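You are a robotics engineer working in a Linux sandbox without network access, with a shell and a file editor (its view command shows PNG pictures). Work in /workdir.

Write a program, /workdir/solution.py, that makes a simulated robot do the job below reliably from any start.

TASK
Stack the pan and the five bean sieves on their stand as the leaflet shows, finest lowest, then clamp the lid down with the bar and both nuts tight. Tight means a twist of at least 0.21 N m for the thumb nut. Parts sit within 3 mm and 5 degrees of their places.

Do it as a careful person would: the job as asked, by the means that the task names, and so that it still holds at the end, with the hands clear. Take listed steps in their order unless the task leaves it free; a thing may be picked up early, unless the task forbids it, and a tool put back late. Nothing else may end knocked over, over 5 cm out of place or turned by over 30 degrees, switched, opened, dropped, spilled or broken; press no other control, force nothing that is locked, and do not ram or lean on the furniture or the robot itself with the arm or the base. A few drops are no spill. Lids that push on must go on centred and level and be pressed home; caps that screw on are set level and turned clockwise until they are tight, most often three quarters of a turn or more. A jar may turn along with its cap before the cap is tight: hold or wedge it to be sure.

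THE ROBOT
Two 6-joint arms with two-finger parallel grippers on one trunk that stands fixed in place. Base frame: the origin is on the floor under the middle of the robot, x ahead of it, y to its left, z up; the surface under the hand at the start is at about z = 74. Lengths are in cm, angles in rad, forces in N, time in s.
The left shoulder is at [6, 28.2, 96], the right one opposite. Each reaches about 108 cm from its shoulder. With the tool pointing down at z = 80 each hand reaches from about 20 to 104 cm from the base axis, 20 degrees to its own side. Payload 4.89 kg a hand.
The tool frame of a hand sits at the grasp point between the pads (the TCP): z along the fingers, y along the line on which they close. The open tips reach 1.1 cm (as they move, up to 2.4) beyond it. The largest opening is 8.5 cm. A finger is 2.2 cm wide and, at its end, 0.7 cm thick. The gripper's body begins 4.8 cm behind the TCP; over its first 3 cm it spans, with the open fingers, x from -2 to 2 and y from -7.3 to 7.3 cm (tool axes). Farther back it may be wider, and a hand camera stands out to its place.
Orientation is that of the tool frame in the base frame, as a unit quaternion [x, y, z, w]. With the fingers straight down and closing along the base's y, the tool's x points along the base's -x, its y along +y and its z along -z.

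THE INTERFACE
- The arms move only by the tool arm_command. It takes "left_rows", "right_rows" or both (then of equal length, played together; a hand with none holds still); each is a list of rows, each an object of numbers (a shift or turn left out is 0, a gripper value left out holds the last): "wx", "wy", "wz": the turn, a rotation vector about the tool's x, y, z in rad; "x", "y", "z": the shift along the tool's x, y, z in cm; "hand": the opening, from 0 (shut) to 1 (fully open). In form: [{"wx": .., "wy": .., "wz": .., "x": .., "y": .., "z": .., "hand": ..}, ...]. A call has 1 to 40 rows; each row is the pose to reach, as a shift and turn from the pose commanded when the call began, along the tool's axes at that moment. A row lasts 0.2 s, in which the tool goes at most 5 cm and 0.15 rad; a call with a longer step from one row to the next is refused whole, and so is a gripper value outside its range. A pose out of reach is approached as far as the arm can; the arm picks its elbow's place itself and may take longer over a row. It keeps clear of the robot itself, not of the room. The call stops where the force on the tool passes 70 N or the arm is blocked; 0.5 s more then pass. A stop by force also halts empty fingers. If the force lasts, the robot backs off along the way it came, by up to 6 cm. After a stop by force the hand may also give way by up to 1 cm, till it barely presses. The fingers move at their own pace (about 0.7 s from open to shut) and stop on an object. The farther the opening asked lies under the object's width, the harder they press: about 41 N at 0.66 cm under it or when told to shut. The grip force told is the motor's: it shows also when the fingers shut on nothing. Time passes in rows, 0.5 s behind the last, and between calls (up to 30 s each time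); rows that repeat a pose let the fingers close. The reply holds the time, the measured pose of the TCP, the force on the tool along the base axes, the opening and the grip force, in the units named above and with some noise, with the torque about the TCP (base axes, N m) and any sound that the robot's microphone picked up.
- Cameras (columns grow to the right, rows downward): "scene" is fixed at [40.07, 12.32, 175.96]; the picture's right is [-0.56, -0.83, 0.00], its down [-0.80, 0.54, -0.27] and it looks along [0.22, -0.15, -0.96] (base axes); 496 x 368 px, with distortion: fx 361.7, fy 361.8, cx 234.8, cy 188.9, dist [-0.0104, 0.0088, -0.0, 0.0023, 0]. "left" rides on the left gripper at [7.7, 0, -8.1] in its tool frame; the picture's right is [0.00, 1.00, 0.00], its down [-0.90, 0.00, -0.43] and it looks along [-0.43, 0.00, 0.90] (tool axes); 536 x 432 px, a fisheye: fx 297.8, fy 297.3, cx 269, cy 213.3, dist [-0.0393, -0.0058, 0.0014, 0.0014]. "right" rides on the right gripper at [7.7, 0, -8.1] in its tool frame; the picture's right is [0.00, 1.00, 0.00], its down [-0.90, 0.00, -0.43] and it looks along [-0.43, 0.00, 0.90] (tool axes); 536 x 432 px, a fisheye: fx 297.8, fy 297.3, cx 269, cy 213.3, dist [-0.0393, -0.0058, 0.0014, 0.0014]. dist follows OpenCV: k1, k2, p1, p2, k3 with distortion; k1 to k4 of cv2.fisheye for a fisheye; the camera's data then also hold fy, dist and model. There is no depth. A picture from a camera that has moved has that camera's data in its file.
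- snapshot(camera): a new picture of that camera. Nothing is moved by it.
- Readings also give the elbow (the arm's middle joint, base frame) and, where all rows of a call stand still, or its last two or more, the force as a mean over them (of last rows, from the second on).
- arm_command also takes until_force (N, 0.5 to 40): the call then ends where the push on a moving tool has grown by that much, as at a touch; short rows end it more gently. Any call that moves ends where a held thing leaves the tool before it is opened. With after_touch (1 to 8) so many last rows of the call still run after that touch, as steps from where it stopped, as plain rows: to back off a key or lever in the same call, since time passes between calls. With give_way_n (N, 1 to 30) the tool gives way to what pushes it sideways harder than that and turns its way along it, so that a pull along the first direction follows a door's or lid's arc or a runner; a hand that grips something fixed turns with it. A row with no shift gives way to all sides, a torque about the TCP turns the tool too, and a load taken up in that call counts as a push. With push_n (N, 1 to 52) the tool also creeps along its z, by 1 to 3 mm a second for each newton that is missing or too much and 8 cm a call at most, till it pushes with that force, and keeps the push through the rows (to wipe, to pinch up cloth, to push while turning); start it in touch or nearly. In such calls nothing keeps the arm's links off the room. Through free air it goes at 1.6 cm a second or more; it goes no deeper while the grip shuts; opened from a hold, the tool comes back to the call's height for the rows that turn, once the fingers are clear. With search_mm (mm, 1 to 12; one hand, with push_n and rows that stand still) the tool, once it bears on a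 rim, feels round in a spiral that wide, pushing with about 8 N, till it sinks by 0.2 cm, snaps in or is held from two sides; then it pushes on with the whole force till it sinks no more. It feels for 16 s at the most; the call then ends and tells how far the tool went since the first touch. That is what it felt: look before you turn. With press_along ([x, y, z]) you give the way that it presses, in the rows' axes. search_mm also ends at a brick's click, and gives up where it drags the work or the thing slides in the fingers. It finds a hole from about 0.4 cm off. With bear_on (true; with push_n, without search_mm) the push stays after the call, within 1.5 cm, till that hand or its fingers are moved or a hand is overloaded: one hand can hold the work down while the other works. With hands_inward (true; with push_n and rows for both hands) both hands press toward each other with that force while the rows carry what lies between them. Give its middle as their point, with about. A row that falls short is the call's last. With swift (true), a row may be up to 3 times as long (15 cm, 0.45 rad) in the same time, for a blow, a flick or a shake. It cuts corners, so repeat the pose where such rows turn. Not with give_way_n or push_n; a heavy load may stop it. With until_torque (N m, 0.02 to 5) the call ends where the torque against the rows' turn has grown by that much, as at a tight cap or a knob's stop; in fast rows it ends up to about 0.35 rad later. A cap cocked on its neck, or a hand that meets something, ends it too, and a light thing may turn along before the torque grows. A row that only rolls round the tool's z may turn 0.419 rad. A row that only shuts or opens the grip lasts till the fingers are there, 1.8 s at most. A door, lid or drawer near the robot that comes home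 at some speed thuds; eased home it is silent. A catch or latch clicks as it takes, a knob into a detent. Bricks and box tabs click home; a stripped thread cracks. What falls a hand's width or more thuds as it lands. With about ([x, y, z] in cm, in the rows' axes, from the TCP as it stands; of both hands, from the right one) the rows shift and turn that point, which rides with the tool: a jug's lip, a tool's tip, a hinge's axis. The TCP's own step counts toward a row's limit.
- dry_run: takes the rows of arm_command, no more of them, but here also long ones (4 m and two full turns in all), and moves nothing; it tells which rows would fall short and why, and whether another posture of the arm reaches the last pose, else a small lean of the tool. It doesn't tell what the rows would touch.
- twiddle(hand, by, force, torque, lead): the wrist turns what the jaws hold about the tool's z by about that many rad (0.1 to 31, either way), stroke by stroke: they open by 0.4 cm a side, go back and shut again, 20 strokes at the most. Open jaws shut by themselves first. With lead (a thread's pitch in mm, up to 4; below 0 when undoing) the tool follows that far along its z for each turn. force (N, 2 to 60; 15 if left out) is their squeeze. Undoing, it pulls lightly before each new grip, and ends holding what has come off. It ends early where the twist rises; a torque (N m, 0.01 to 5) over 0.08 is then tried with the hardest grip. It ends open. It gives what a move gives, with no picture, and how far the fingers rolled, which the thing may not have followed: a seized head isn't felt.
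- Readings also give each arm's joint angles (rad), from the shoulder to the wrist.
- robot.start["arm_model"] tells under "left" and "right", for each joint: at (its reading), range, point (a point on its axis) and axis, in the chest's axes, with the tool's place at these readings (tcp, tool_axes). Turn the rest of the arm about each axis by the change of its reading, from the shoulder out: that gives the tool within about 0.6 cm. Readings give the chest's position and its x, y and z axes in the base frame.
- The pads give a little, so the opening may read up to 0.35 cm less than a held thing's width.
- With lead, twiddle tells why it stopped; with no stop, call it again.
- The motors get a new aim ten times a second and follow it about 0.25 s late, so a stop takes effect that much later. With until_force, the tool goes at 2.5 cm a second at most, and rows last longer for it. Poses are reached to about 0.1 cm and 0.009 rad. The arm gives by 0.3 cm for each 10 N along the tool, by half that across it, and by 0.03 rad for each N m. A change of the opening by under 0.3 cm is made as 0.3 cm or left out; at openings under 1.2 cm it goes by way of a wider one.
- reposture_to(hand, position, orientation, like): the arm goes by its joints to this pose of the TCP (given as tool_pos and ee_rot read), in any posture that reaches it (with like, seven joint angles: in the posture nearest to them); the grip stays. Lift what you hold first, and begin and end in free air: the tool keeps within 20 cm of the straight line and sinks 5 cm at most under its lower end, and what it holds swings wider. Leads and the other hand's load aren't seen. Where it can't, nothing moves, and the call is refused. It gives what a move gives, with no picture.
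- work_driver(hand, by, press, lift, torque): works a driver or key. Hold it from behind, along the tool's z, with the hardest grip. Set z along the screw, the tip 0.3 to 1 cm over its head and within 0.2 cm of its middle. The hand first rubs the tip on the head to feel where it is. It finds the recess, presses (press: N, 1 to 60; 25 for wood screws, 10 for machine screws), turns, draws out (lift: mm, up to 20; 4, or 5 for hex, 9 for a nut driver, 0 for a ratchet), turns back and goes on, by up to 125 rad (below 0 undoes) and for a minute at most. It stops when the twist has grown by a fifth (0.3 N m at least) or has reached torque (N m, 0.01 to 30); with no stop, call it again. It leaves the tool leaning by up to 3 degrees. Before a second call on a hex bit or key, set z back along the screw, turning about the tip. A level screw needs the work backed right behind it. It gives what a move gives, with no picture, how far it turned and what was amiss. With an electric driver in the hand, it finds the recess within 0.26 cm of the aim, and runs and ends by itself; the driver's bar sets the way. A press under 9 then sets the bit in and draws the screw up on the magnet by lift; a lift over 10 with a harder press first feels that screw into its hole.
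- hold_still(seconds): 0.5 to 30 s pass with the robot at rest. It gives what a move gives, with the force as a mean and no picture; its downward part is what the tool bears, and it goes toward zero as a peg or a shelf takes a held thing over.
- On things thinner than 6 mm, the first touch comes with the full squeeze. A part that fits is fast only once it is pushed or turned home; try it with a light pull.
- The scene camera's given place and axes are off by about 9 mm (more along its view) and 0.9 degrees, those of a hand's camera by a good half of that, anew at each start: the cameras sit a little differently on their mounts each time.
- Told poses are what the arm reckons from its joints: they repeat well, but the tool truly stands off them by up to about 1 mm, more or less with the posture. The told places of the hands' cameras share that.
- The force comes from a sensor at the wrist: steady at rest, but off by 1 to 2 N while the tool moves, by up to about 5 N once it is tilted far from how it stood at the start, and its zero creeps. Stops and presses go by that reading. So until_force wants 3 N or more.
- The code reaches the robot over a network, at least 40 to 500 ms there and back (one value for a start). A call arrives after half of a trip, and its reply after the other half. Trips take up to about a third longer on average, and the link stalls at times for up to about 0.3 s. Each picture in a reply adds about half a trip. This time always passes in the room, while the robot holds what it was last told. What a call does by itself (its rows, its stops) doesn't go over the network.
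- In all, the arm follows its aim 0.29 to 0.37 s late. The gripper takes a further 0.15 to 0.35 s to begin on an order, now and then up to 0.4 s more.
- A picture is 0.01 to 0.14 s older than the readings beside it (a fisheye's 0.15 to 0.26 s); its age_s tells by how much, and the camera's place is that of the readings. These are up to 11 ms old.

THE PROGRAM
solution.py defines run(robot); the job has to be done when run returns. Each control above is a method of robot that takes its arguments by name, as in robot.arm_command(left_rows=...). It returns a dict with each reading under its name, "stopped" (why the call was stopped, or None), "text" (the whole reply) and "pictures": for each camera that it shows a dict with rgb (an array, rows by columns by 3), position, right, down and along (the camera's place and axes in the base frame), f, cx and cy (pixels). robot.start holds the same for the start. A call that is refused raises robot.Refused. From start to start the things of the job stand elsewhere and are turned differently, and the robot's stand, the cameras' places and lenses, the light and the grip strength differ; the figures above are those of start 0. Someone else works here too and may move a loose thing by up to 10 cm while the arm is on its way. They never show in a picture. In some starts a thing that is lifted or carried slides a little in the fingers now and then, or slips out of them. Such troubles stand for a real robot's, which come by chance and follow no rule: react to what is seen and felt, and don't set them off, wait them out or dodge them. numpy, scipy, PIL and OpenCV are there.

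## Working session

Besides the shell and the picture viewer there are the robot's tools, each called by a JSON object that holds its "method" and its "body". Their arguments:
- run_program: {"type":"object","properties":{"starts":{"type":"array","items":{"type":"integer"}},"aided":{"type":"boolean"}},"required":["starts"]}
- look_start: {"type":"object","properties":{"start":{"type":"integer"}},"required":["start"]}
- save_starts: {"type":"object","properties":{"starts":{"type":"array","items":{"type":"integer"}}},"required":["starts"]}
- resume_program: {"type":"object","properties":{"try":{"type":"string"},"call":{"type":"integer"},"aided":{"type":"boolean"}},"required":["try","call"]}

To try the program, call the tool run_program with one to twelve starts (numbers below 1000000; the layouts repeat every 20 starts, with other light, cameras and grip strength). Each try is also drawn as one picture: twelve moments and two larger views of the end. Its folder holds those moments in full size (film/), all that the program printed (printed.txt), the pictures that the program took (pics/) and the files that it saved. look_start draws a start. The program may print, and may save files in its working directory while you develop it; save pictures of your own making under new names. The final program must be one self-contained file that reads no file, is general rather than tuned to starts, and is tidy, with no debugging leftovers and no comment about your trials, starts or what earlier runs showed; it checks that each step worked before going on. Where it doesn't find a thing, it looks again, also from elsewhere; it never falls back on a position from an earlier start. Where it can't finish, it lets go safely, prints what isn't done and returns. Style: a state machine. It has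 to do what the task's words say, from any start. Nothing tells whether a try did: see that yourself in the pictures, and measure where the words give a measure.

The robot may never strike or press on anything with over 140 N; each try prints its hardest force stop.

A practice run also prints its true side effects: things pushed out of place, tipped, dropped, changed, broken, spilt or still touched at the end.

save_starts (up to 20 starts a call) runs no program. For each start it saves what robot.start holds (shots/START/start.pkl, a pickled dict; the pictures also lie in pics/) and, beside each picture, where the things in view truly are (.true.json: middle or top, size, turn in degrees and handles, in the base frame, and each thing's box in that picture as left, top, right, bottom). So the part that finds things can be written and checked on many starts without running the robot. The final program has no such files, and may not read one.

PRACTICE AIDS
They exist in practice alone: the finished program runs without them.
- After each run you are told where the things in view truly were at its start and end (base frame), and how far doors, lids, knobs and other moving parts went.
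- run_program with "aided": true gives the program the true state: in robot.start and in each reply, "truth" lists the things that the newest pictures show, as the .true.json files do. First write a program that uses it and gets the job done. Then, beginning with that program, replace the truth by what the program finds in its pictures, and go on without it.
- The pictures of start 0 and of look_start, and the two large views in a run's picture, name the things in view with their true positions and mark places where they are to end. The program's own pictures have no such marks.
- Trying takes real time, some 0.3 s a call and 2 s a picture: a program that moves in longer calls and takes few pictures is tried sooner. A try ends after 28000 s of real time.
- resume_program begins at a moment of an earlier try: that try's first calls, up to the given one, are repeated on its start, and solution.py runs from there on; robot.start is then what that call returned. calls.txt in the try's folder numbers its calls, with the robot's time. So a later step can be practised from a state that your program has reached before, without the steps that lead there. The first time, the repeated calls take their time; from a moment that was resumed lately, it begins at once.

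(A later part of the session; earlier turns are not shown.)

{"method": "run_program", "body": {"starts": [101,104,105,106,107,108,109,110,111,112,114,115]}}

```text
start 101: the program ran to its end; ended at 754 s after 335 calls; force stops 0; side effects: none; picture: runs/041_start101/film.png
truly, at the start (base frame, cm): sieve stand middle [68.4, -10.3, 85.1], turned -91.0 degrees; silver catch pan middle [52.2, -31.2, 75.8], turned -18.0 degrees; blue sieve middle [60.8, 19.4, 75.8], turned -103.0 degrees; green sieve middle [70.6, -33.2, 75.8], turned -25.0 degrees; yellow sieve middle [80.0, 18.9, 75.8], turned 168.0 degrees; orange sieve middle [82.2, 1.5, 75.8], turned -91.0 degrees; red sieve middle [54.8, 5.0, 75.8], turned -88.0 degrees; sieve lid middle [82.3, -13.9, 75.7], turned 90.0 degrees; black clamp bar middle [58.0, -12.0, 74.6], turned -90.0 degrees; thumb nut middle [46.2, -13.3, 74.8], turned 32.0 degrees; thumb nut middle [86.2, -31.8, 74.8], turned 175.0 degrees; cork stopper middle [65.5, 30.0, 75.1], turned 90.0 degrees; cork stopper middle [72.3, 30.0, 75.1], turned 90.0 degrees; cork stopper middle [65.5, 36.8, 75.1], turned 90.0 degrees; cork stopper middle [72.3, 36.8, 75.1], turned 90.0 degrees; cork stopper middle [79.1, 30.0, 75.1], turned 90.0 degrees
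truly, at the end (base frame, cm): sieve stand middle [68.4, -10.3, 85.1], turned -91.0 degrees; silver catch pan middle [68.4, -10.3, 77.8], turned 11.0 degrees; blue sieve middle [68.5, -10.3, 80.6], turned -119.0 degrees; green sieve middle [68.5, -10.3, 83.4], turned 2.0 degrees; yellow sieve middle [68.4, -10.2, 86.2], turned 135.0 degrees; orange sieve middle [68.4, -10.2, 89.0], turned -62.0 degrees; red sieve middle [68.3, -10.2, 91.8], turned -105.0 degrees; sieve lid middle [68.4, -10.2, 94.5], turned 89.0 degrees; black clamp bar middle [68.5, -10.3, 94.6], turned -91.0 degrees; thumb nut middle [68.5, -2.7, 96.0], turned -9.0 degrees; thumb nut middle [68.2, -17.9, 95.9], turned 42.0 degrees; cork stopper middle [65.5, 36.8, 75.1], turned 90.0 degrees; cork stopper middle [65.5, 30.0, 75.1], turned 90.0 degrees
second nut: the fingers did not close on it
Done: pan, sieves and lid are stacked, and the bar is clamped with both nuts tight.

start 104: the program ran to its end; ended at 744 s after 326 calls; force stops 0; side effects: none; picture: runs/041_start104/film.png
truly, at the start (base frame, cm): sieve stand middle [63.4, -0.5, 85.1], turned -97.0 degrees; silver catch pan middle [70.4, -24.1, 75.8], turned 98.0 degrees; blue sieve middle [63.9, 23.8, 75.8], turned -80.0 degrees; green sieve middle [73.4, -41.4, 75.8], turned 24.0 degrees; yellow sieve middle [77.3, 24.1, 75.8], turned 177.0 degrees; orange sieve middle [78.5, 6.5, 75.8], turned -90.0 degrees; red sieve middle [38.2, 11.2, 75.8], turned -153.0 degrees; sieve lid middle [78.5, -9.5, 75.7], turned 90.0 degrees; black clamp bar middle [42.5, -10.3, 74.6], turned 90.0 degrees; thumb nut middle [53.9, -31.0, 74.8], turned 43.0 degrees; thumb nut middle [60.3, -20.6, 74.8], turned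 111.0 degrees; cork stopper middle [67.3, 35.0, 75.1], turned 90.0 degrees; cork stopper middle [60.5, 35.0, 75.1], turned 90.0 degrees; cork stopper middle [67.3, 41.8, 75.1], turned 90.0 degrees; cork stopper middle [60.5, 41.8, 75.1], turned 90.0 degrees; cork stopper middle [74.1, 35.0, 75.1], turned 90.0 degrees
truly, at the end (base frame, cm): sieve stand middle [63.5, -0.6, 85.1], turned -97.0 degrees; silver catch pan middle [63.4, -0.6, 77.8], turned 152.0 degrees; blue sieve middle [63.4, -0.5, 80.6], turned -116.0 degrees; green sieve middle [63.4, -0.6, 83.4], turned 61.0 degrees; yellow sieve middle [63.4, -0.5, 86.2], turned 142.0 degrees; orange sieve middle [63.3, -0.5, 89.0], turned -142.0 degrees; red sieve middle [63.3, -0.5, 91.8], turned -158.0 degrees; sieve lid middle [63.4, -0.5, 94.5], turned 99.0 degrees; black clamp bar middle [63.5, -0.6, 94.6], turned 84.0 degrees; thumb nut middle [62.6, -8.1, 95.9], turned -68.0 degrees; thumb nut middle [64.4, 7.0, 96.0], turned 74.0 degrees; cork stopper middle [60.5, 41.8, 75.1], turned 90.0 degrees; cork stopper middle [60.5, 35.0, 75.1], turned 90.0 degrees; cork stopper middle [67.3, 41.8, 75.1], turned 90.0 degrees; cork stopper middle [67.3, 35.0, 75.1], turned 90.0 degrees
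Done: pan, sieves and lid are stacked, and the bar is clamped with both nuts tight.

start 105: the program ran to its end; ended at 675 s after 316 calls; force stops 0; side effects: none; picture: runs/041_start105/film.png
truly, at the start (base frame, cm): sieve stand middle [69.5, -10.0, 85.1], turned -90.0 degrees; silver catch pan middle [79.4, -28.7, 75.8], turned 99.0 degrees; blue sieve middle [68.4, 18.5, 75.8], turned 90.0 degrees; green sieve middle [72.9, -46.4, 75.8], turned -156.0 degrees; yellow sieve middle [85.4, 20.6, 75.8], turned -10.0 degrees; orange sieve middle [83.5, 1.5, 75.8], turned -90.0 degrees; red sieve middle [61.0, 6.0, 75.8], turned -90.0 degrees; sieve lid middle [83.5, -14.5, 75.7], turned 90.0 degrees; black clamp bar middle [51.2, -8.6, 74.6], turned -147.0 degrees; thumb nut middle [54.8, -32.8, 74.8], turned -100.0 degrees; thumb nut middle [62.3, -27.5, 74.8], turned -24.0 degrees; cork stopper middle [65.5, 30.0, 75.1], turned 90.0 degrees; cork stopper middle [65.5, 36.8, 75.1], turned 90.0 degrees; cork stopper middle [72.3, 30.0, 75.1], turned 90.0 degrees; cork stopper middle [72.3, 36.8, 75.1], turned 90.0 degrees; cork stopper middle [79.1, 30.0, 75.1], turned 90.0 degrees
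truly, at the end (base frame, cm): sieve stand middle [69.5, -10.0, 85.1], turned -90.0 degrees; silver catch pan middle [69.5, -10.1, 77.8], turned 115.0 degrees; blue sieve middle [69.5, -10.0, 80.6], turned 76.0 degrees; green sieve middle [69.5, -10.0, 83.4], turned -80.0 degrees; yellow sieve middle [69.4, -10.0, 86.2], turned -39.0 degrees; orange sieve middle [69.5, -10.0, 89.0], turned -61.0 degrees; red sieve middle [69.5, -10.0, 91.8], turned -104.0 degrees; sieve lid middle [69.5, -10.0, 94.5], turned 90.0 degrees; black clamp bar middle [69.5, -10.0, 94.6], turned -90.0 degrees; thumb nut middle [69.5, -17.6, 96.0], turned 162.0 degrees; thumb nut middle [69.5, -2.4, 96.0], turned -64.0 degrees; cork stopper middle [65.5, 36.8, 75.1], turned 90.0 degrees; cork stopper middle [65.5, 30.0, 75.1], turned 90.0 degrees
Done: pan, sieves and lid are stacked, and the bar is clamped with both nuts tight.

start 106: the program ran to its end; ended at 843 s after 326 calls; force stops 0; side effects: none; picture: runs/041_start106/film.png
truly, at the start (base frame, cm): sieve stand middle [69.5, -5.0, 85.1], turned -90.0 degrees; silver catch pan middle [83.1, -23.3, 75.8], turned 93.0 degrees; blue sieve middle [64.6, 25.0, 75.8], turned -90.0 degrees; green sieve middle [69.8, -31.2, 75.8], turned -172.0 degrees; yellow sieve middle [79.3, 23.1, 75.8], turned 174.0 degrees; orange sieve middle [83.1, 7.5, 75.8], turned -90.0 degrees; red sieve middle [63.9, 11.8, 75.8], turned -95.0 degrees; sieve lid middle [83.5, -9.5, 75.7], turned 90.0 degrees; black clamp bar middle [49.0, -2.9, 74.6], turned -13.0 degrees; thumb nut middle [59.6, -31.1, 74.8], turned 92.0 degrees; thumb nut middle [59.5, -38.9, 74.8], turned -150.0 degrees; cork stopper middle [65.5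, 35.0, 75.1], turned 90.0 degrees; cork stopper middle [72.3, 35.0, 75.1], turned 90.0 degrees; cork stopper middle [65.5, 41.8, 75.1], turned 90.0 degrees; cork stopper middle [72.3, 41.8, 75.1], turned 90.0 degrees; cork stopper middle [79.1, 35.0, 75.1], turned 90.0 degrees
truly, at the end (base frame, cm): sieve stand middle [69.5, -5.0, 85.1], turned -90.0 degrees; silver catch pan middle [69.5, -5.0, 77.8], turned 122.0 degrees; blue sieve middle [69.5, -5.0, 80.6], turned -119.0 degrees; green sieve middle [69.5, -5.0, 83.4], turned -127.0 degrees; yellow sieve middle [69.5, -5.1, 86.2], turned 144.0 degrees; orange sieve middle [69.5, -5.1, 89.0], turned -74.0 degrees; red sieve middle [69.6, -5.1, 91.8], turned -110.0 degrees; sieve lid middle [69.6, -5.1, 94.5], turned 106.0 degrees; black clamp bar middle [69.5, -5.1, 94.6], turned 90.0 degrees; thumb nut middle [69.5, 2.6, 96.0], turned 92.0 degrees; thumb nut middle [69.5, -12.6, 95.9], turned 116.0 degrees; cork stopper middle [65.5, 41.8, 75.1], turned 90.0 degrees; cork stopper middle [65.5, 35.0, 75.1], turned 90.0 degrees
blue: the fingers did not close on it
Done: pan, sieves and lid are stacked, and the bar is clamped with both nuts tight.

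start 107: the program ran to its end; ended at 721 s after 324 calls; force stops 0; side effects: none; picture: runs/041_start107/film.png
truly, at the start (base frame, cm): sieve stand middle [58.1, -21.4, 85.1], turned -88.0 degrees; silver catch pan middle [69.2, -46.2, 75.8], turned 55.0 degrees; blue sieve middle [58.8, 3.6, 75.8], turned -99.0 degrees; green sieve middle [49.1, -56.5, 75.8], turned 90.0 degrees; yellow sieve middle [73.8, 9.1, 75.8], turned -97.0 degrees; orange sieve middle [72.3, -6.9, 75.8], turned -93.0 degrees; red sieve middle [34.2, -4.6, 75.8], turned -17.0 degrees; sieve lid middle [72.5, -22.4, 75.7], turned 84.0 degrees; black clamp bar middle [48.0, -22.0, 74.6], turned -90.0 degrees; thumb nut middle [47.6, -6.6, 74.8], turned 113.0 degrees; thumb nut middle [45.5, -36.7, 74.8], turned 74.0 degrees; cork stopper middle [55.5, 20.0, 75.1], turned 90.0 degrees; cork stopper middle [62.3, 20.0, 75.1], turned 90.0 degrees; cork stopper middle [69.1, 20.0, 75.1], turned 90.0 degrees; cork stopper middle [55.5, 26.8, 75.1], turned 90.0 degrees; cork stopper middle [62.3, 26.8, 75.1], turned 90.0 degrees
truly, at the end (base frame, cm): sieve stand middle [58.1, -21.4, 85.1], turned -88.0 degrees; silver catch pan middle [58.1, -21.4, 77.8], turned 133.0 degrees; blue sieve middle [58.1, -21.4, 80.6], turned -110.0 degrees; green sieve middle [58.1, -21.4, 83.4], turned 166.0 degrees; yellow sieve middle [58.2, -21.4, 86.2], turned -36.0 degrees; orange sieve middle [58.1, -21.4, 89.0], turned -63.0 degrees; red sieve middle [58.1, -21.4, 91.8], turned -44.0 degrees; sieve lid middle [58.2, -21.4, 94.5], turned 71.0 degrees; black clamp bar middle [58.1, -21.4, 94.6], turned -88.0 degrees; thumb nut middle [57.9, -13.8, 96.0], turned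 67.0 degrees; thumb nut middle [58.3, -29.0, 95.9], turned -57.0 degrees; oak display block middle [59.5, 50.2, 75.6], turned -90.0 degrees; cork stopper middle [55.5, 26.8, 75.1], turned 90.0 degrees; cork stopper middle [62.3, 26.8, 75.1], turned 90.0 degrees; clear hood middle [72.5, 52.0, 78.5], turned -90.0 degrees; cork stopper middle [55.5, 20.0, 75.1], turned 90.0 degrees
Done: pan, sieves and lid are stacked, and the bar is clamped with both nuts tight.

start 108: the program ran to its end; ended at 664 s after 312 calls; force stops 0; side effects: none; picture: runs/041_start108/film.png
truly, at the start (base frame, cm): sieve stand middle [64.8, -20.5, 85.1], turned -90.0 degrees; silver catch pan middle [76.8, -40.8, 75.8], turned 90.0 degrees; blue sieve middle [64.3, 4.3, 75.8], turned -88.0 degrees; green sieve middle [72.3, -57.4, 75.8], turned 140.0 degrees; yellow sieve middle [80.3, 10.1, 75.8], turned 164.0 degrees; orange sieve middle [78.5, -8.5, 75.8], turned -90.0 degrees; red sieve middle [44.6, -5.1, 75.8], turned 116.0 degrees; sieve lid middle [78.5, -24.5, 75.7], turned 90.0 degrees; black clamp bar middle [45.1, -27.0, 74.6], turned -22.0 degrees; thumb nut middle [46.2, -42.3, 74.8], turned -127.0 degrees; thumb nut middle [65.0, -41.2, 74.8], turned -88.0 degrees; cork stopper middle [60.5, 20.0, 75.1], turned 90.0 degrees; cork stopper middle [67.3, 20.0, 75.1], turned 90.0 degrees; cork stopper middle [74.1, 20.0, 75.1], turned 90.0 degrees; cork stopper middle [60.5, 26.8, 75.1], turned 90.0 degrees; cork stopper middle [67.3, 26.8, 75.1], turned 90.0 degrees
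truly, at the end (base frame, cm): sieve stand middle [64.8, -20.5, 85.1], turned -90.0 degrees; silver catch pan middle [64.9, -20.5, 77.8], turned 135.0 degrees; blue sieve middle [64.9, -20.5, 80.6], turned -105.0 degrees; green sieve middle [64.9, -20.5, 83.4], turned -145.0 degrees; yellow sieve middle [64.8, -20.4, 86.2], turned 133.0 degrees; orange sieve middle [64.9, -20.5, 89.0], turned -76.0 degrees; red sieve middle [64.9, -20.5, 91.8], turned 103.0 degrees; sieve lid middle [64.8, -20.5, 94.5], turned 90.0 degrees; black clamp bar middle [64.8, -20.5, 94.6], turned -90.0 degrees; thumb nut middle [64.8, -28.1, 95.9], turned 125.0 degrees; thumb nut middle [64.9, -12.9, 96.0], turned -111.0 degrees; oak display block middle [64.5, 50.2, 75.6], turned -90.0 degrees; cork stopper middle [60.5, 26.8, 75.1], turned 90.0 degrees
Done: pan, sieves and lid are stacked, and the bar is clamped with both nuts tight.

start 109: the program ran to its end; ended at 769 s after 329 calls; force stops 0; side effects: none; picture: runs/041_start109/film.png
truly, at the start (base frame, cm): sieve stand middle [69.5, -5.0, 85.1], turned -90.0 degrees; silver catch pan middle [82.3, -22.7, 75.8], turned 90.0 degrees; blue sieve middle [45.6, 12.9, 75.8], turned 57.0 degrees; green sieve middle [71.9, -37.6, 75.8], turned -179.0 degrees; yellow sieve middle [76.9, 22.0, 75.8], turned -34.0 degrees; orange sieve middle [83.5, 6.5, 75.8], turned -90.0 degrees; red sieve middle [61.7, 12.7, 75.8], turned -97.0 degrees; sieve lid middle [83.5, -9.5, 75.7], turned 90.0 degrees; black clamp bar middle [50.9, -5.5, 74.6], turned 89.0 degrees; thumb nut middle [71.0, -18.6, 74.8], turned 172.0 degrees; thumb nut middle [58.5, -7.4, 74.8], turned -22.0 degrees; cork stopper middle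 [65.5, 35.0, 75.1], turned 90.0 degrees; cork stopper middle [65.5, 41.8, 75.1], turned 90.0 degrees; cork stopper middle [72.3, 35.0, 75.1], turned 90.0 degrees; cork stopper middle [72.3, 41.8, 75.1], turned 90.0 degrees; cork stopper middle [79.1, 35.0, 75.1], turned 90.0 degrees
truly, at the end (base frame, cm): sieve stand middle [69.5, -5.0, 85.1], turned -90.0 degrees; silver catch pan middle [69.5, -5.0, 77.8], turned 120.0 degrees; blue sieve middle [69.5, -5.0, 80.6], turned 43.0 degrees; green sieve middle [69.5, -5.0, 83.4], turned -135.0 degrees; yellow sieve middle [69.4, -5.0, 86.2], turned -65.0 degrees; orange sieve middle [69.4, -5.0, 89.0], turned -60.0 degrees; red sieve middle [69.4, -5.0, 91.8], turned -112.0 degrees; sieve lid middle [69.4, -5.0, 94.5], turned 90.0 degrees; black clamp bar middle [69.5, -5.1, 94.6], turned 90.0 degrees; thumb nut middle [69.5, -12.6, 95.9], turned 72.0 degrees; thumb nut middle [69.5, 2.6, 96.0], turned -28.0 degrees; cork stopper middle [65.5, 41.8, 75.1], turned 90.0 degrees; cork stopper middle [65.5, 35.0, 75.1], turned 90.0 degrees
Done: pan, sieves and lid are stacked, and the bar is clamped with both nuts tight.

start 110: the program ran to its end; ended at 859 s after 347 calls; force stops 0; side effects: none; picture: runs/041_start110/film.png
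truly, at the start (base frame, cm): sieve stand middle [60.6, -10.6, 85.1], turned 0.0 degrees; silver catch pan middle [72.6, -40.1, 75.8], turned 91.0 degrees; blue sieve middle [64.0, 6.6, 75.8], turned -101.0 degrees; green sieve middle [55.8, -42.8, 75.8], turned -65.0 degrees; yellow sieve middle [84.2, 14.4, 75.8], turned -89.0 degrees; orange sieve middle [77.9, -0.1, 75.8], turned -91.0 degrees; red sieve middle [42.5, 7.3, 75.8], turned 55.0 degrees; sieve lid middle [77.8, -18.3, 75.7], turned 84.0 degrees; black clamp bar middle [56.5, -27.2, 74.6], turned 179.0 degrees; thumb nut middle [43.7, -5.9, 74.8], turned -26.0 degrees; thumb nut middle [43.3, -13.6, 74.8], turned -59.0 degrees; cork stopper middle [60.5, 25.0, 75.1], turned 90.0 degrees; cork stopper middle [67.3, 25.0, 75.1], turned 90.0 degrees; cork stopper middle [60.5, 31.8, 75.1], turned 90.0 degrees; cork stopper middle [74.1, 25.0, 75.1], turned 90.0 degrees; cork stopper middle [67.3, 31.8, 75.1], turned 90.0 degrees
truly, at the end (base frame, cm): sieve stand middle [60.6, -10.6, 85.1], turned 0.0 degrees; silver catch pan middle [60.6, -10.6, 77.8], turned 120.0 degrees; blue sieve middle [60.6, -10.7, 80.6], turned -116.0 degrees; green sieve middle [60.5, -10.6, 83.4], turned -68.0 degrees; yellow sieve middle [60.6, -10.6, 86.2], turned -104.0 degrees; orange sieve middle [60.6, -10.6, 89.0], turned -106.0 degrees; red sieve middle [60.5, -10.7, 91.8], turned 41.0 degrees; sieve lid middle [60.5, -10.7, 94.5], turned 99.0 degrees; black clamp bar middle [60.5, -10.7, 94.6], turned 180.0 degrees; thumb nut middle [68.2, -10.6, 96.0], turned -25.0 degrees; thumb nut middle [53.0, -10.6, 95.9], turned 168.0 degrees; cork stopper middle [60.5, 31.8, 75.1], turned 90.0 degrees; oak display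 block middle [64.5, 55.2, 75.6], turned -90.0 degrees; cork stopper middle [60.5, 25.0, 75.1], turned 90.0 degrees; cork stopper middle [67.3, 31.8, 75.1], turned 90.0 degrees
green: the fingers did not close on it
Done: pan, sieves and lid are stacked, and the bar is clamped with both nuts tight.

start 111: the program ran to its end; ended at 940 s after 432 calls; force stops 0; side effects: none; picture: runs/041_start111/film.png
truly, at the start (base frame, cm): sieve stand middle [57.2, -22.3, 85.1], turned -99.0 degrees; silver catch pan middle [72.5, -41.3, 75.8], turned 81.0 degrees; blue sieve middle [57.0, 8.9, 75.8], turned -95.0 degrees; green sieve middle [59.1, -47.4, 75.8], turned -85.0 degrees; yellow sieve middle [71.0, 5.2, 75.8], turned -97.0 degrees; orange sieve middle [73.3, -10.1, 75.8], turned -90.0 degrees; red sieve middle [48.4, -4.1, 75.8], turned -92.0 degrees; sieve lid middle [72.6, -24.0, 75.7], turned 85.0 degrees; black clamp bar middle [36.6, -25.8, 74.6], turned -39.0 degrees; thumb nut middle [37.2, -36.9, 74.8], turned -106.0 degrees; thumb nut middle [65.0, -57.5, 74.8], turned 87.0 degrees; cork stopper middle [62.3, 20.0, 75.1], turned 90.0 degrees; cork stopper middle [69.1, 20.0, 75.1], turned 90.0 degrees; cork stopper middle [55.5, 20.0, 75.1], turned 90.0 degrees; cork stopper middle [62.3, 26.8, 75.1], turned 90.0 degrees; cork stopper middle [69.1, 26.8, 75.1], turned 90.0 degrees
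truly, at the end (base frame, cm): sieve stand middle [57.3, -22.3, 85.1], turned -100.0 degrees; silver catch pan middle [57.3, -22.3, 77.8], turned 102.0 degrees; blue sieve middle [57.2, -22.3, 80.6], turned -89.0 degrees; green sieve middle [57.2, -22.4, 83.4], turned -20.0 degrees; yellow sieve middle [57.3, -22.4, 86.2], turned -76.0 degrees; orange sieve middle [57.3, -22.4, 89.0], turned -55.0 degrees; red sieve middle [57.3, -22.4, 91.8], turned -116.0 degrees; sieve lid middle [57.4, -22.4, 94.5], turned 80.0 degrees; black clamp bar middle [57.3, -22.4, 94.6], turned 80.0 degrees; thumb nut middle [58.5, -14.8, 96.0], turned -128.0 degrees; thumb nut middle [56.0, -29.8, 95.9], turned -36.0 degrees; oak display block middle [59.5, 50.2, 75.6], turned -90.0 degrees; cork stopper middle [55.5, 26.8, 75.1], turned 90.0 degrees; cork stopper middle [62.3, 26.8, 75.1], turned 90.0 degrees; clear hood middle [72.5, 52.0, 78.5], turned -90.0 degrees; cork stopper middle [55.5, 20.0, 75.1], turned 90.0 degrees
lid: the right arm stopped: stopped in row 8 (right hand): the held thing left the tool; the commanded pose is now the measured one
bar: the right arm stopped: stopped in row 1 (right hand): the held thing left the tool; the commanded pose is now the measured one
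first nut: it does not go down on to its seat
Done: pan, sieves and lid are stacked, and the bar is clamped with both nuts tight.

start 112: the program ran to its end; ended at 667 s after 315 calls; force stops 0; side effects: none; picture: runs/041_start112/film.png
truly, at the start (base frame, cm): sieve stand middle [46.3, -21.4, 85.1], turned 169.0 degrees; silver catch pan middle [72.6, -29.1, 75.8], turned 88.0 degrees; blue sieve middle [56.2, 20.4, 75.8], turned -2.0 degrees; green sieve middle [53.2, -43.5, 75.8], turned 34.0 degrees; yellow sieve middle [76.6, 19.6, 75.8], turned 77.0 degrees; orange sieve middle [68.4, 3.0, 75.8], turned -100.0 degrees; red sieve middle [51.8, 6.3, 75.8], turned -70.0 degrees; sieve lid middle [69.0, -14.5, 75.7], turned -35.0 degrees; black clamp bar middle [38.9, 7.7, 74.6], turned -83.0 degrees; thumb nut middle [63.7, -30.1, 74.8], turned -6.0 degrees; thumb nut middle [54.6, -8.4, 74.8], turned 34.0 degrees; cork stopper middle [62.3, 30.0, 75.1], turned 90.0 degrees; cork stopper middle [62.3, 36.8, 75.1], turned 90.0 degrees; cork stopper middle [69.1, 30.0, 75.1], turned 90.0 degrees; cork stopper middle [55.5, 30.0, 75.1], turned 90.0 degrees; cork stopper middle [69.1, 36.8, 75.1], turned 90.0 degrees
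truly, at the end (base frame, cm): sieve stand middle [46.3, -21.4, 85.1], turned 169.0 degrees; silver catch pan middle [46.3, -21.4, 77.8], turned 92.0 degrees; blue sieve middle [46.3, -21.4, 80.6], turned -43.0 degrees; green sieve middle [46.3, -21.4, 83.4], turned 55.0 degrees; yellow sieve middle [46.3, -21.4, 86.2], turned 37.0 degrees; orange sieve middle [46.2, -21.4, 89.0], turned -126.0 degrees; red sieve middle [46.2, -21.4, 91.8], turned -96.0 degrees; sieve lid middle [46.2, -21.4, 94.5], turned -45.0 degrees; black clamp bar middle [46.2, -21.4, 94.6], turned -11.0 degrees; thumb nut middle [53.7, -22.9, 95.9], turned -123.0 degrees; thumb nut middle [38.8, -19.9, 96.0], turned -23.0 degrees; cork stopper middle [55.5, 36.8, 75.1], turned 90.0 degrees; cork stopper middle [55.5, 30.0, 75.1], turned 90.0 degrees; cork stopper middle [62.3, 36.8, 75.1], turned 90.0 degrees; oak display block middle [59.5, 60.2, 75.6], turned -90.0 degrees; cork stopper middle [62.3, 30.0, 75.1], turned 90.0 degrees
Done: pan, sieves and lid are stacked, and the bar is clamped with both nuts tight.

start 114: the program ran to its end; ended at 851 s after 344 calls; force stops 0; side effects: none; picture: runs/041_start114/film.png
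truly, at the start (base frame, cm): sieve stand middle [59.7, -13.9, 85.1], turned -91.0 degrees; silver catch pan middle [63.2, -44.6, 75.8], turned 121.0 degrees; blue sieve middle [43.3, 7.6, 75.8], turned 109.0 degrees; green sieve middle [38.2, -36.4, 75.8], turned 177.0 degrees; yellow sieve middle [67.9, 18.5, 75.8], turned -115.0 degrees; orange sieve middle [72.4, 3.7, 75.8], turned -98.0 degrees; red sieve middle [37.3, -11.8, 75.8], turned -174.0 degrees; sieve lid middle [73.5, -14.5, 75.7], turned 90.0 degrees; black clamp bar middle [49.5, -12.8, 74.6], turned -90.0 degrees; thumb nut middle [52.8, -31.3, 74.8], turned -42.0 degrees; thumb nut middle [58.7, 1.5, 74.8], turned -22.0 degrees; cork stopper middle [55.5, 30.0, 75.1], turned 90.0 degrees; cork stopper middle [62.3, 30.0, 75.1], turned 90.0 degrees; cork stopper middle [55.5, 36.8, 75.1], turned 90.0 degrees; cork stopper middle [69.1, 30.0, 75.1], turned 90.0 degrees; cork stopper middle [62.3, 36.8, 75.1], turned 90.0 degrees
truly, at the end (base frame, cm): sieve stand middle [59.7, -13.9, 85.1], turned -91.0 degrees; silver catch pan middle [59.8, -13.9, 77.8], turned 165.0 degrees; blue sieve middle [59.8, -13.9, 80.6], turned 92.0 degrees; green sieve middle [59.9, -13.9, 83.4], turned -138.0 degrees; yellow sieve middle [59.8, -14.0, 86.2], turned -147.0 degrees; orange sieve middle [59.8, -14.0, 89.0], turned -113.0 degrees; red sieve middle [59.8, -14.0, 91.8], turned 171.0 degrees; sieve lid middle [59.8, -14.0, 94.5], turned 74.0 degrees; black clamp bar middle [59.8, -13.9, 94.6], turned -91.0 degrees; thumb nut middle [59.6, -21.5, 95.9], turned -161.0 degrees; thumb nut middle [59.8, -6.3, 96.0], turned -35.0 degrees; cork stopper middle [55.5, 36.8, 75.1], turned 90.0 degrees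; cork stopper middle [55.5, 30.0, 75.1], turned 90.0 degrees; cork stopper middle [62.3, 36.8, 75.1], turned 90.0 degrees; oak display block middle [59.5, 60.2, 75.6], turned -90.0 degrees; cork stopper middle [62.3, 30.0, 75.1], turned 90.0 degrees
red: the left arm stopped: stopped in row 3 (left hand): the held thing left the tool; the commanded pose is now the measured one
Done: pan, sieves and lid are stacked, and the bar is clamped with both nuts tight.

start 115: the program ran to its end; ended at 737 s after 341 calls; force stops 0; side effects: none; picture: runs/041_start115/film.png
truly, at the start (base frame, cm): sieve stand middle [74.9, -2.6, 85.1], turned 92.0 degrees; silver catch pan middle [92.7, -35.3, 75.8], turned -75.0 degrees; blue sieve middle [74.6, 18.0, 75.8], turned -95.0 degrees; green sieve middle [72.8, -25.7, 75.8], turned -94.0 degrees; yellow sieve middle [87.5, 20.0, 75.8], turned -90.0 degrees; orange sieve middle [88.5, 6.5, 75.8], turned -90.0 degrees; red sieve middle [59.5, 11.7, 75.8], turned 158.0 degrees; sieve lid middle [88.5, -9.5, 75.7], turned 90.0 degrees; black clamp bar middle [56.3, -6.7, 74.6], turned 72.0 degrees; thumb nut middle [71.2, -16.2, 74.8], turned -117.0 degrees; thumb nut middle [63.0, -33.3, 74.8], turned -164.0 degrees; cork stopper middle [70.5, 35.0, 75.1], turned 90.0 degrees; cork stopper middle [70.5, 41.8, 75.1], turned 90.0 degrees; cork stopper middle [77.3, 35.0, 75.1], turned 90.0 degrees; cork stopper middle [77.3, 41.8, 75.1], turned 90.0 degrees; cork stopper middle [84.1, 35.0, 75.1], turned 90.0 degrees
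truly, at the end (base frame, cm): sieve stand middle [74.9, -2.6, 85.1], turned 92.0 degrees; silver catch pan middle [74.9, -2.6, 77.8], turned -43.0 degrees; blue sieve middle [74.9, -2.6, 80.6], turned -124.0 degrees; green sieve middle [74.9, -2.6, 83.4], turned -62.0 degrees; yellow sieve middle [74.9, -2.6, 86.2], turned -118.0 degrees; orange sieve middle [74.9, -2.6, 89.0], turned -45.0 degrees; red sieve middle [74.9, -2.6, 91.8], turned 144.0 degrees; sieve lid middle [74.9, -2.7, 94.5], turned 92.0 degrees; black clamp bar middle [74.9, -2.7, 94.6], turned 92.0 degrees; thumb nut middle [74.6, 5.0, 96.0], turned -159.0 degrees; thumb nut middle [75.2, -10.2, 95.9], turned 89.0 degrees; cork stopper middle [70.5, 41.8, 75.1], turned 90.0 degrees
bar: the fingers did not close on it
Done: pan, sieves and lid are stacked, and the bar is clamped with both nuts tight.
```

View /workdir/runs/041_start111/film.png

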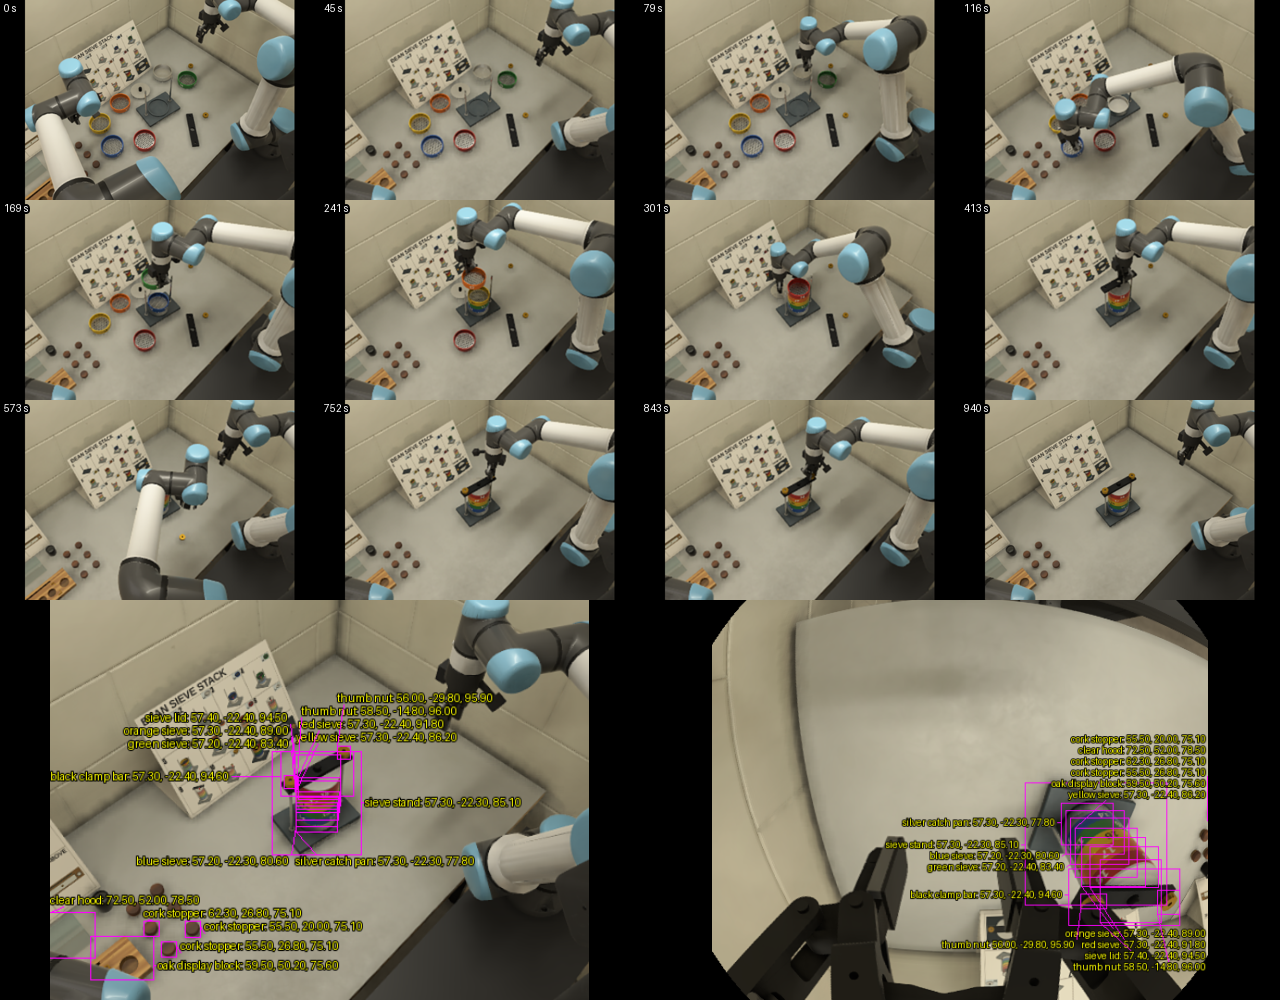

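```bash
cd /workdir && cmp solution.py final_v8.py && cmp solution.py runs/041_start115/solution.py && echo "delivered file = tested file"; grep -n "^import\|^from" solution.py; grep -nE "open\(|pickle|truth|dbg|\.save|imwrite" solution.py; grep -n "def tighten" -A48 solution.py
```

```text
delivered file = tested file
6:from itertools import combinations_with_replacement, product
8:import cv2
9:import numpy as np
10:from scipy.spatial.transform import Rotation
1700:    def tighten(self):
1701-        """Tighten the nuts in turn, try the one done first again, and see that each lies on the bar."""
1702-        for self.part in (self.nuts[1], *self.nuts):
1703-            thread = self.threads[self.part]
1704-            thread.tight = self.twist_nut()
1705-            if not thread.tight:
1706-                raise Trouble("it does not come tight")
1707-            self.leave_nut()
1708-            seat = self.seat(self.part)
1709-            home = raised(seat, TABLE + BAR_SEAT + BAR_HEIGHT - seat[2, 3])
1710-            thread.seen_home = self.seated(self.look(), self.part, home)
1711-        return self.finish
1712-
1713-    def finish(self):
1714-        for arm in self.arms:
1715-            self.park(arm)
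1716-
1717-    # ------------------------------------------------------------ states: after a mishap
1718-
1719-    def recover(self):
1720-        """Get the hand clear, and go on from what is known of the part."""
1721-        self.arm.rest()
1722-        if not all(arm.calibrated for arm in self.arms):
1723-            return self.survey
1724-        if self.hold is not None and self.gripping():
1725-            return self.sight if self.errand == self.lift and self.attempts[self.part] % 2 else self.set_down
1726-        self.let_go()
1727-        self.rise()
1728-        return self.start_thread if self.part in self.threads else self.locate
1729-
1730-    def put_back(self):
1731-        """Put the held part down where it was taken."""
1732-        self.travel(raised(self.grasp, 4), speed=3.5)
1733-        self.arm.touch(raised(self.grasp, -0.5), speed=0.4)
1734-
1735-    def set_down(self):
1736-        self.put_back()
1737-        self.let_go()
1738-        self.rise()
1739-        return self.locate
1740-
1741-    def locate(self):
1742-        """Find the part again, on the stack or on the table."""
1743-        part = self.part
1744-        if part.pose is not None and apart(part.pose, self.stand.pose) < 14 and part.kind != "nut":
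1745-            view = self.overlook_stand()
1746-            if self.seated(view, part, self.seat(part), 0.55):
1747-                return self.accept
1748-            if self.find_on_stack(part, view):
```

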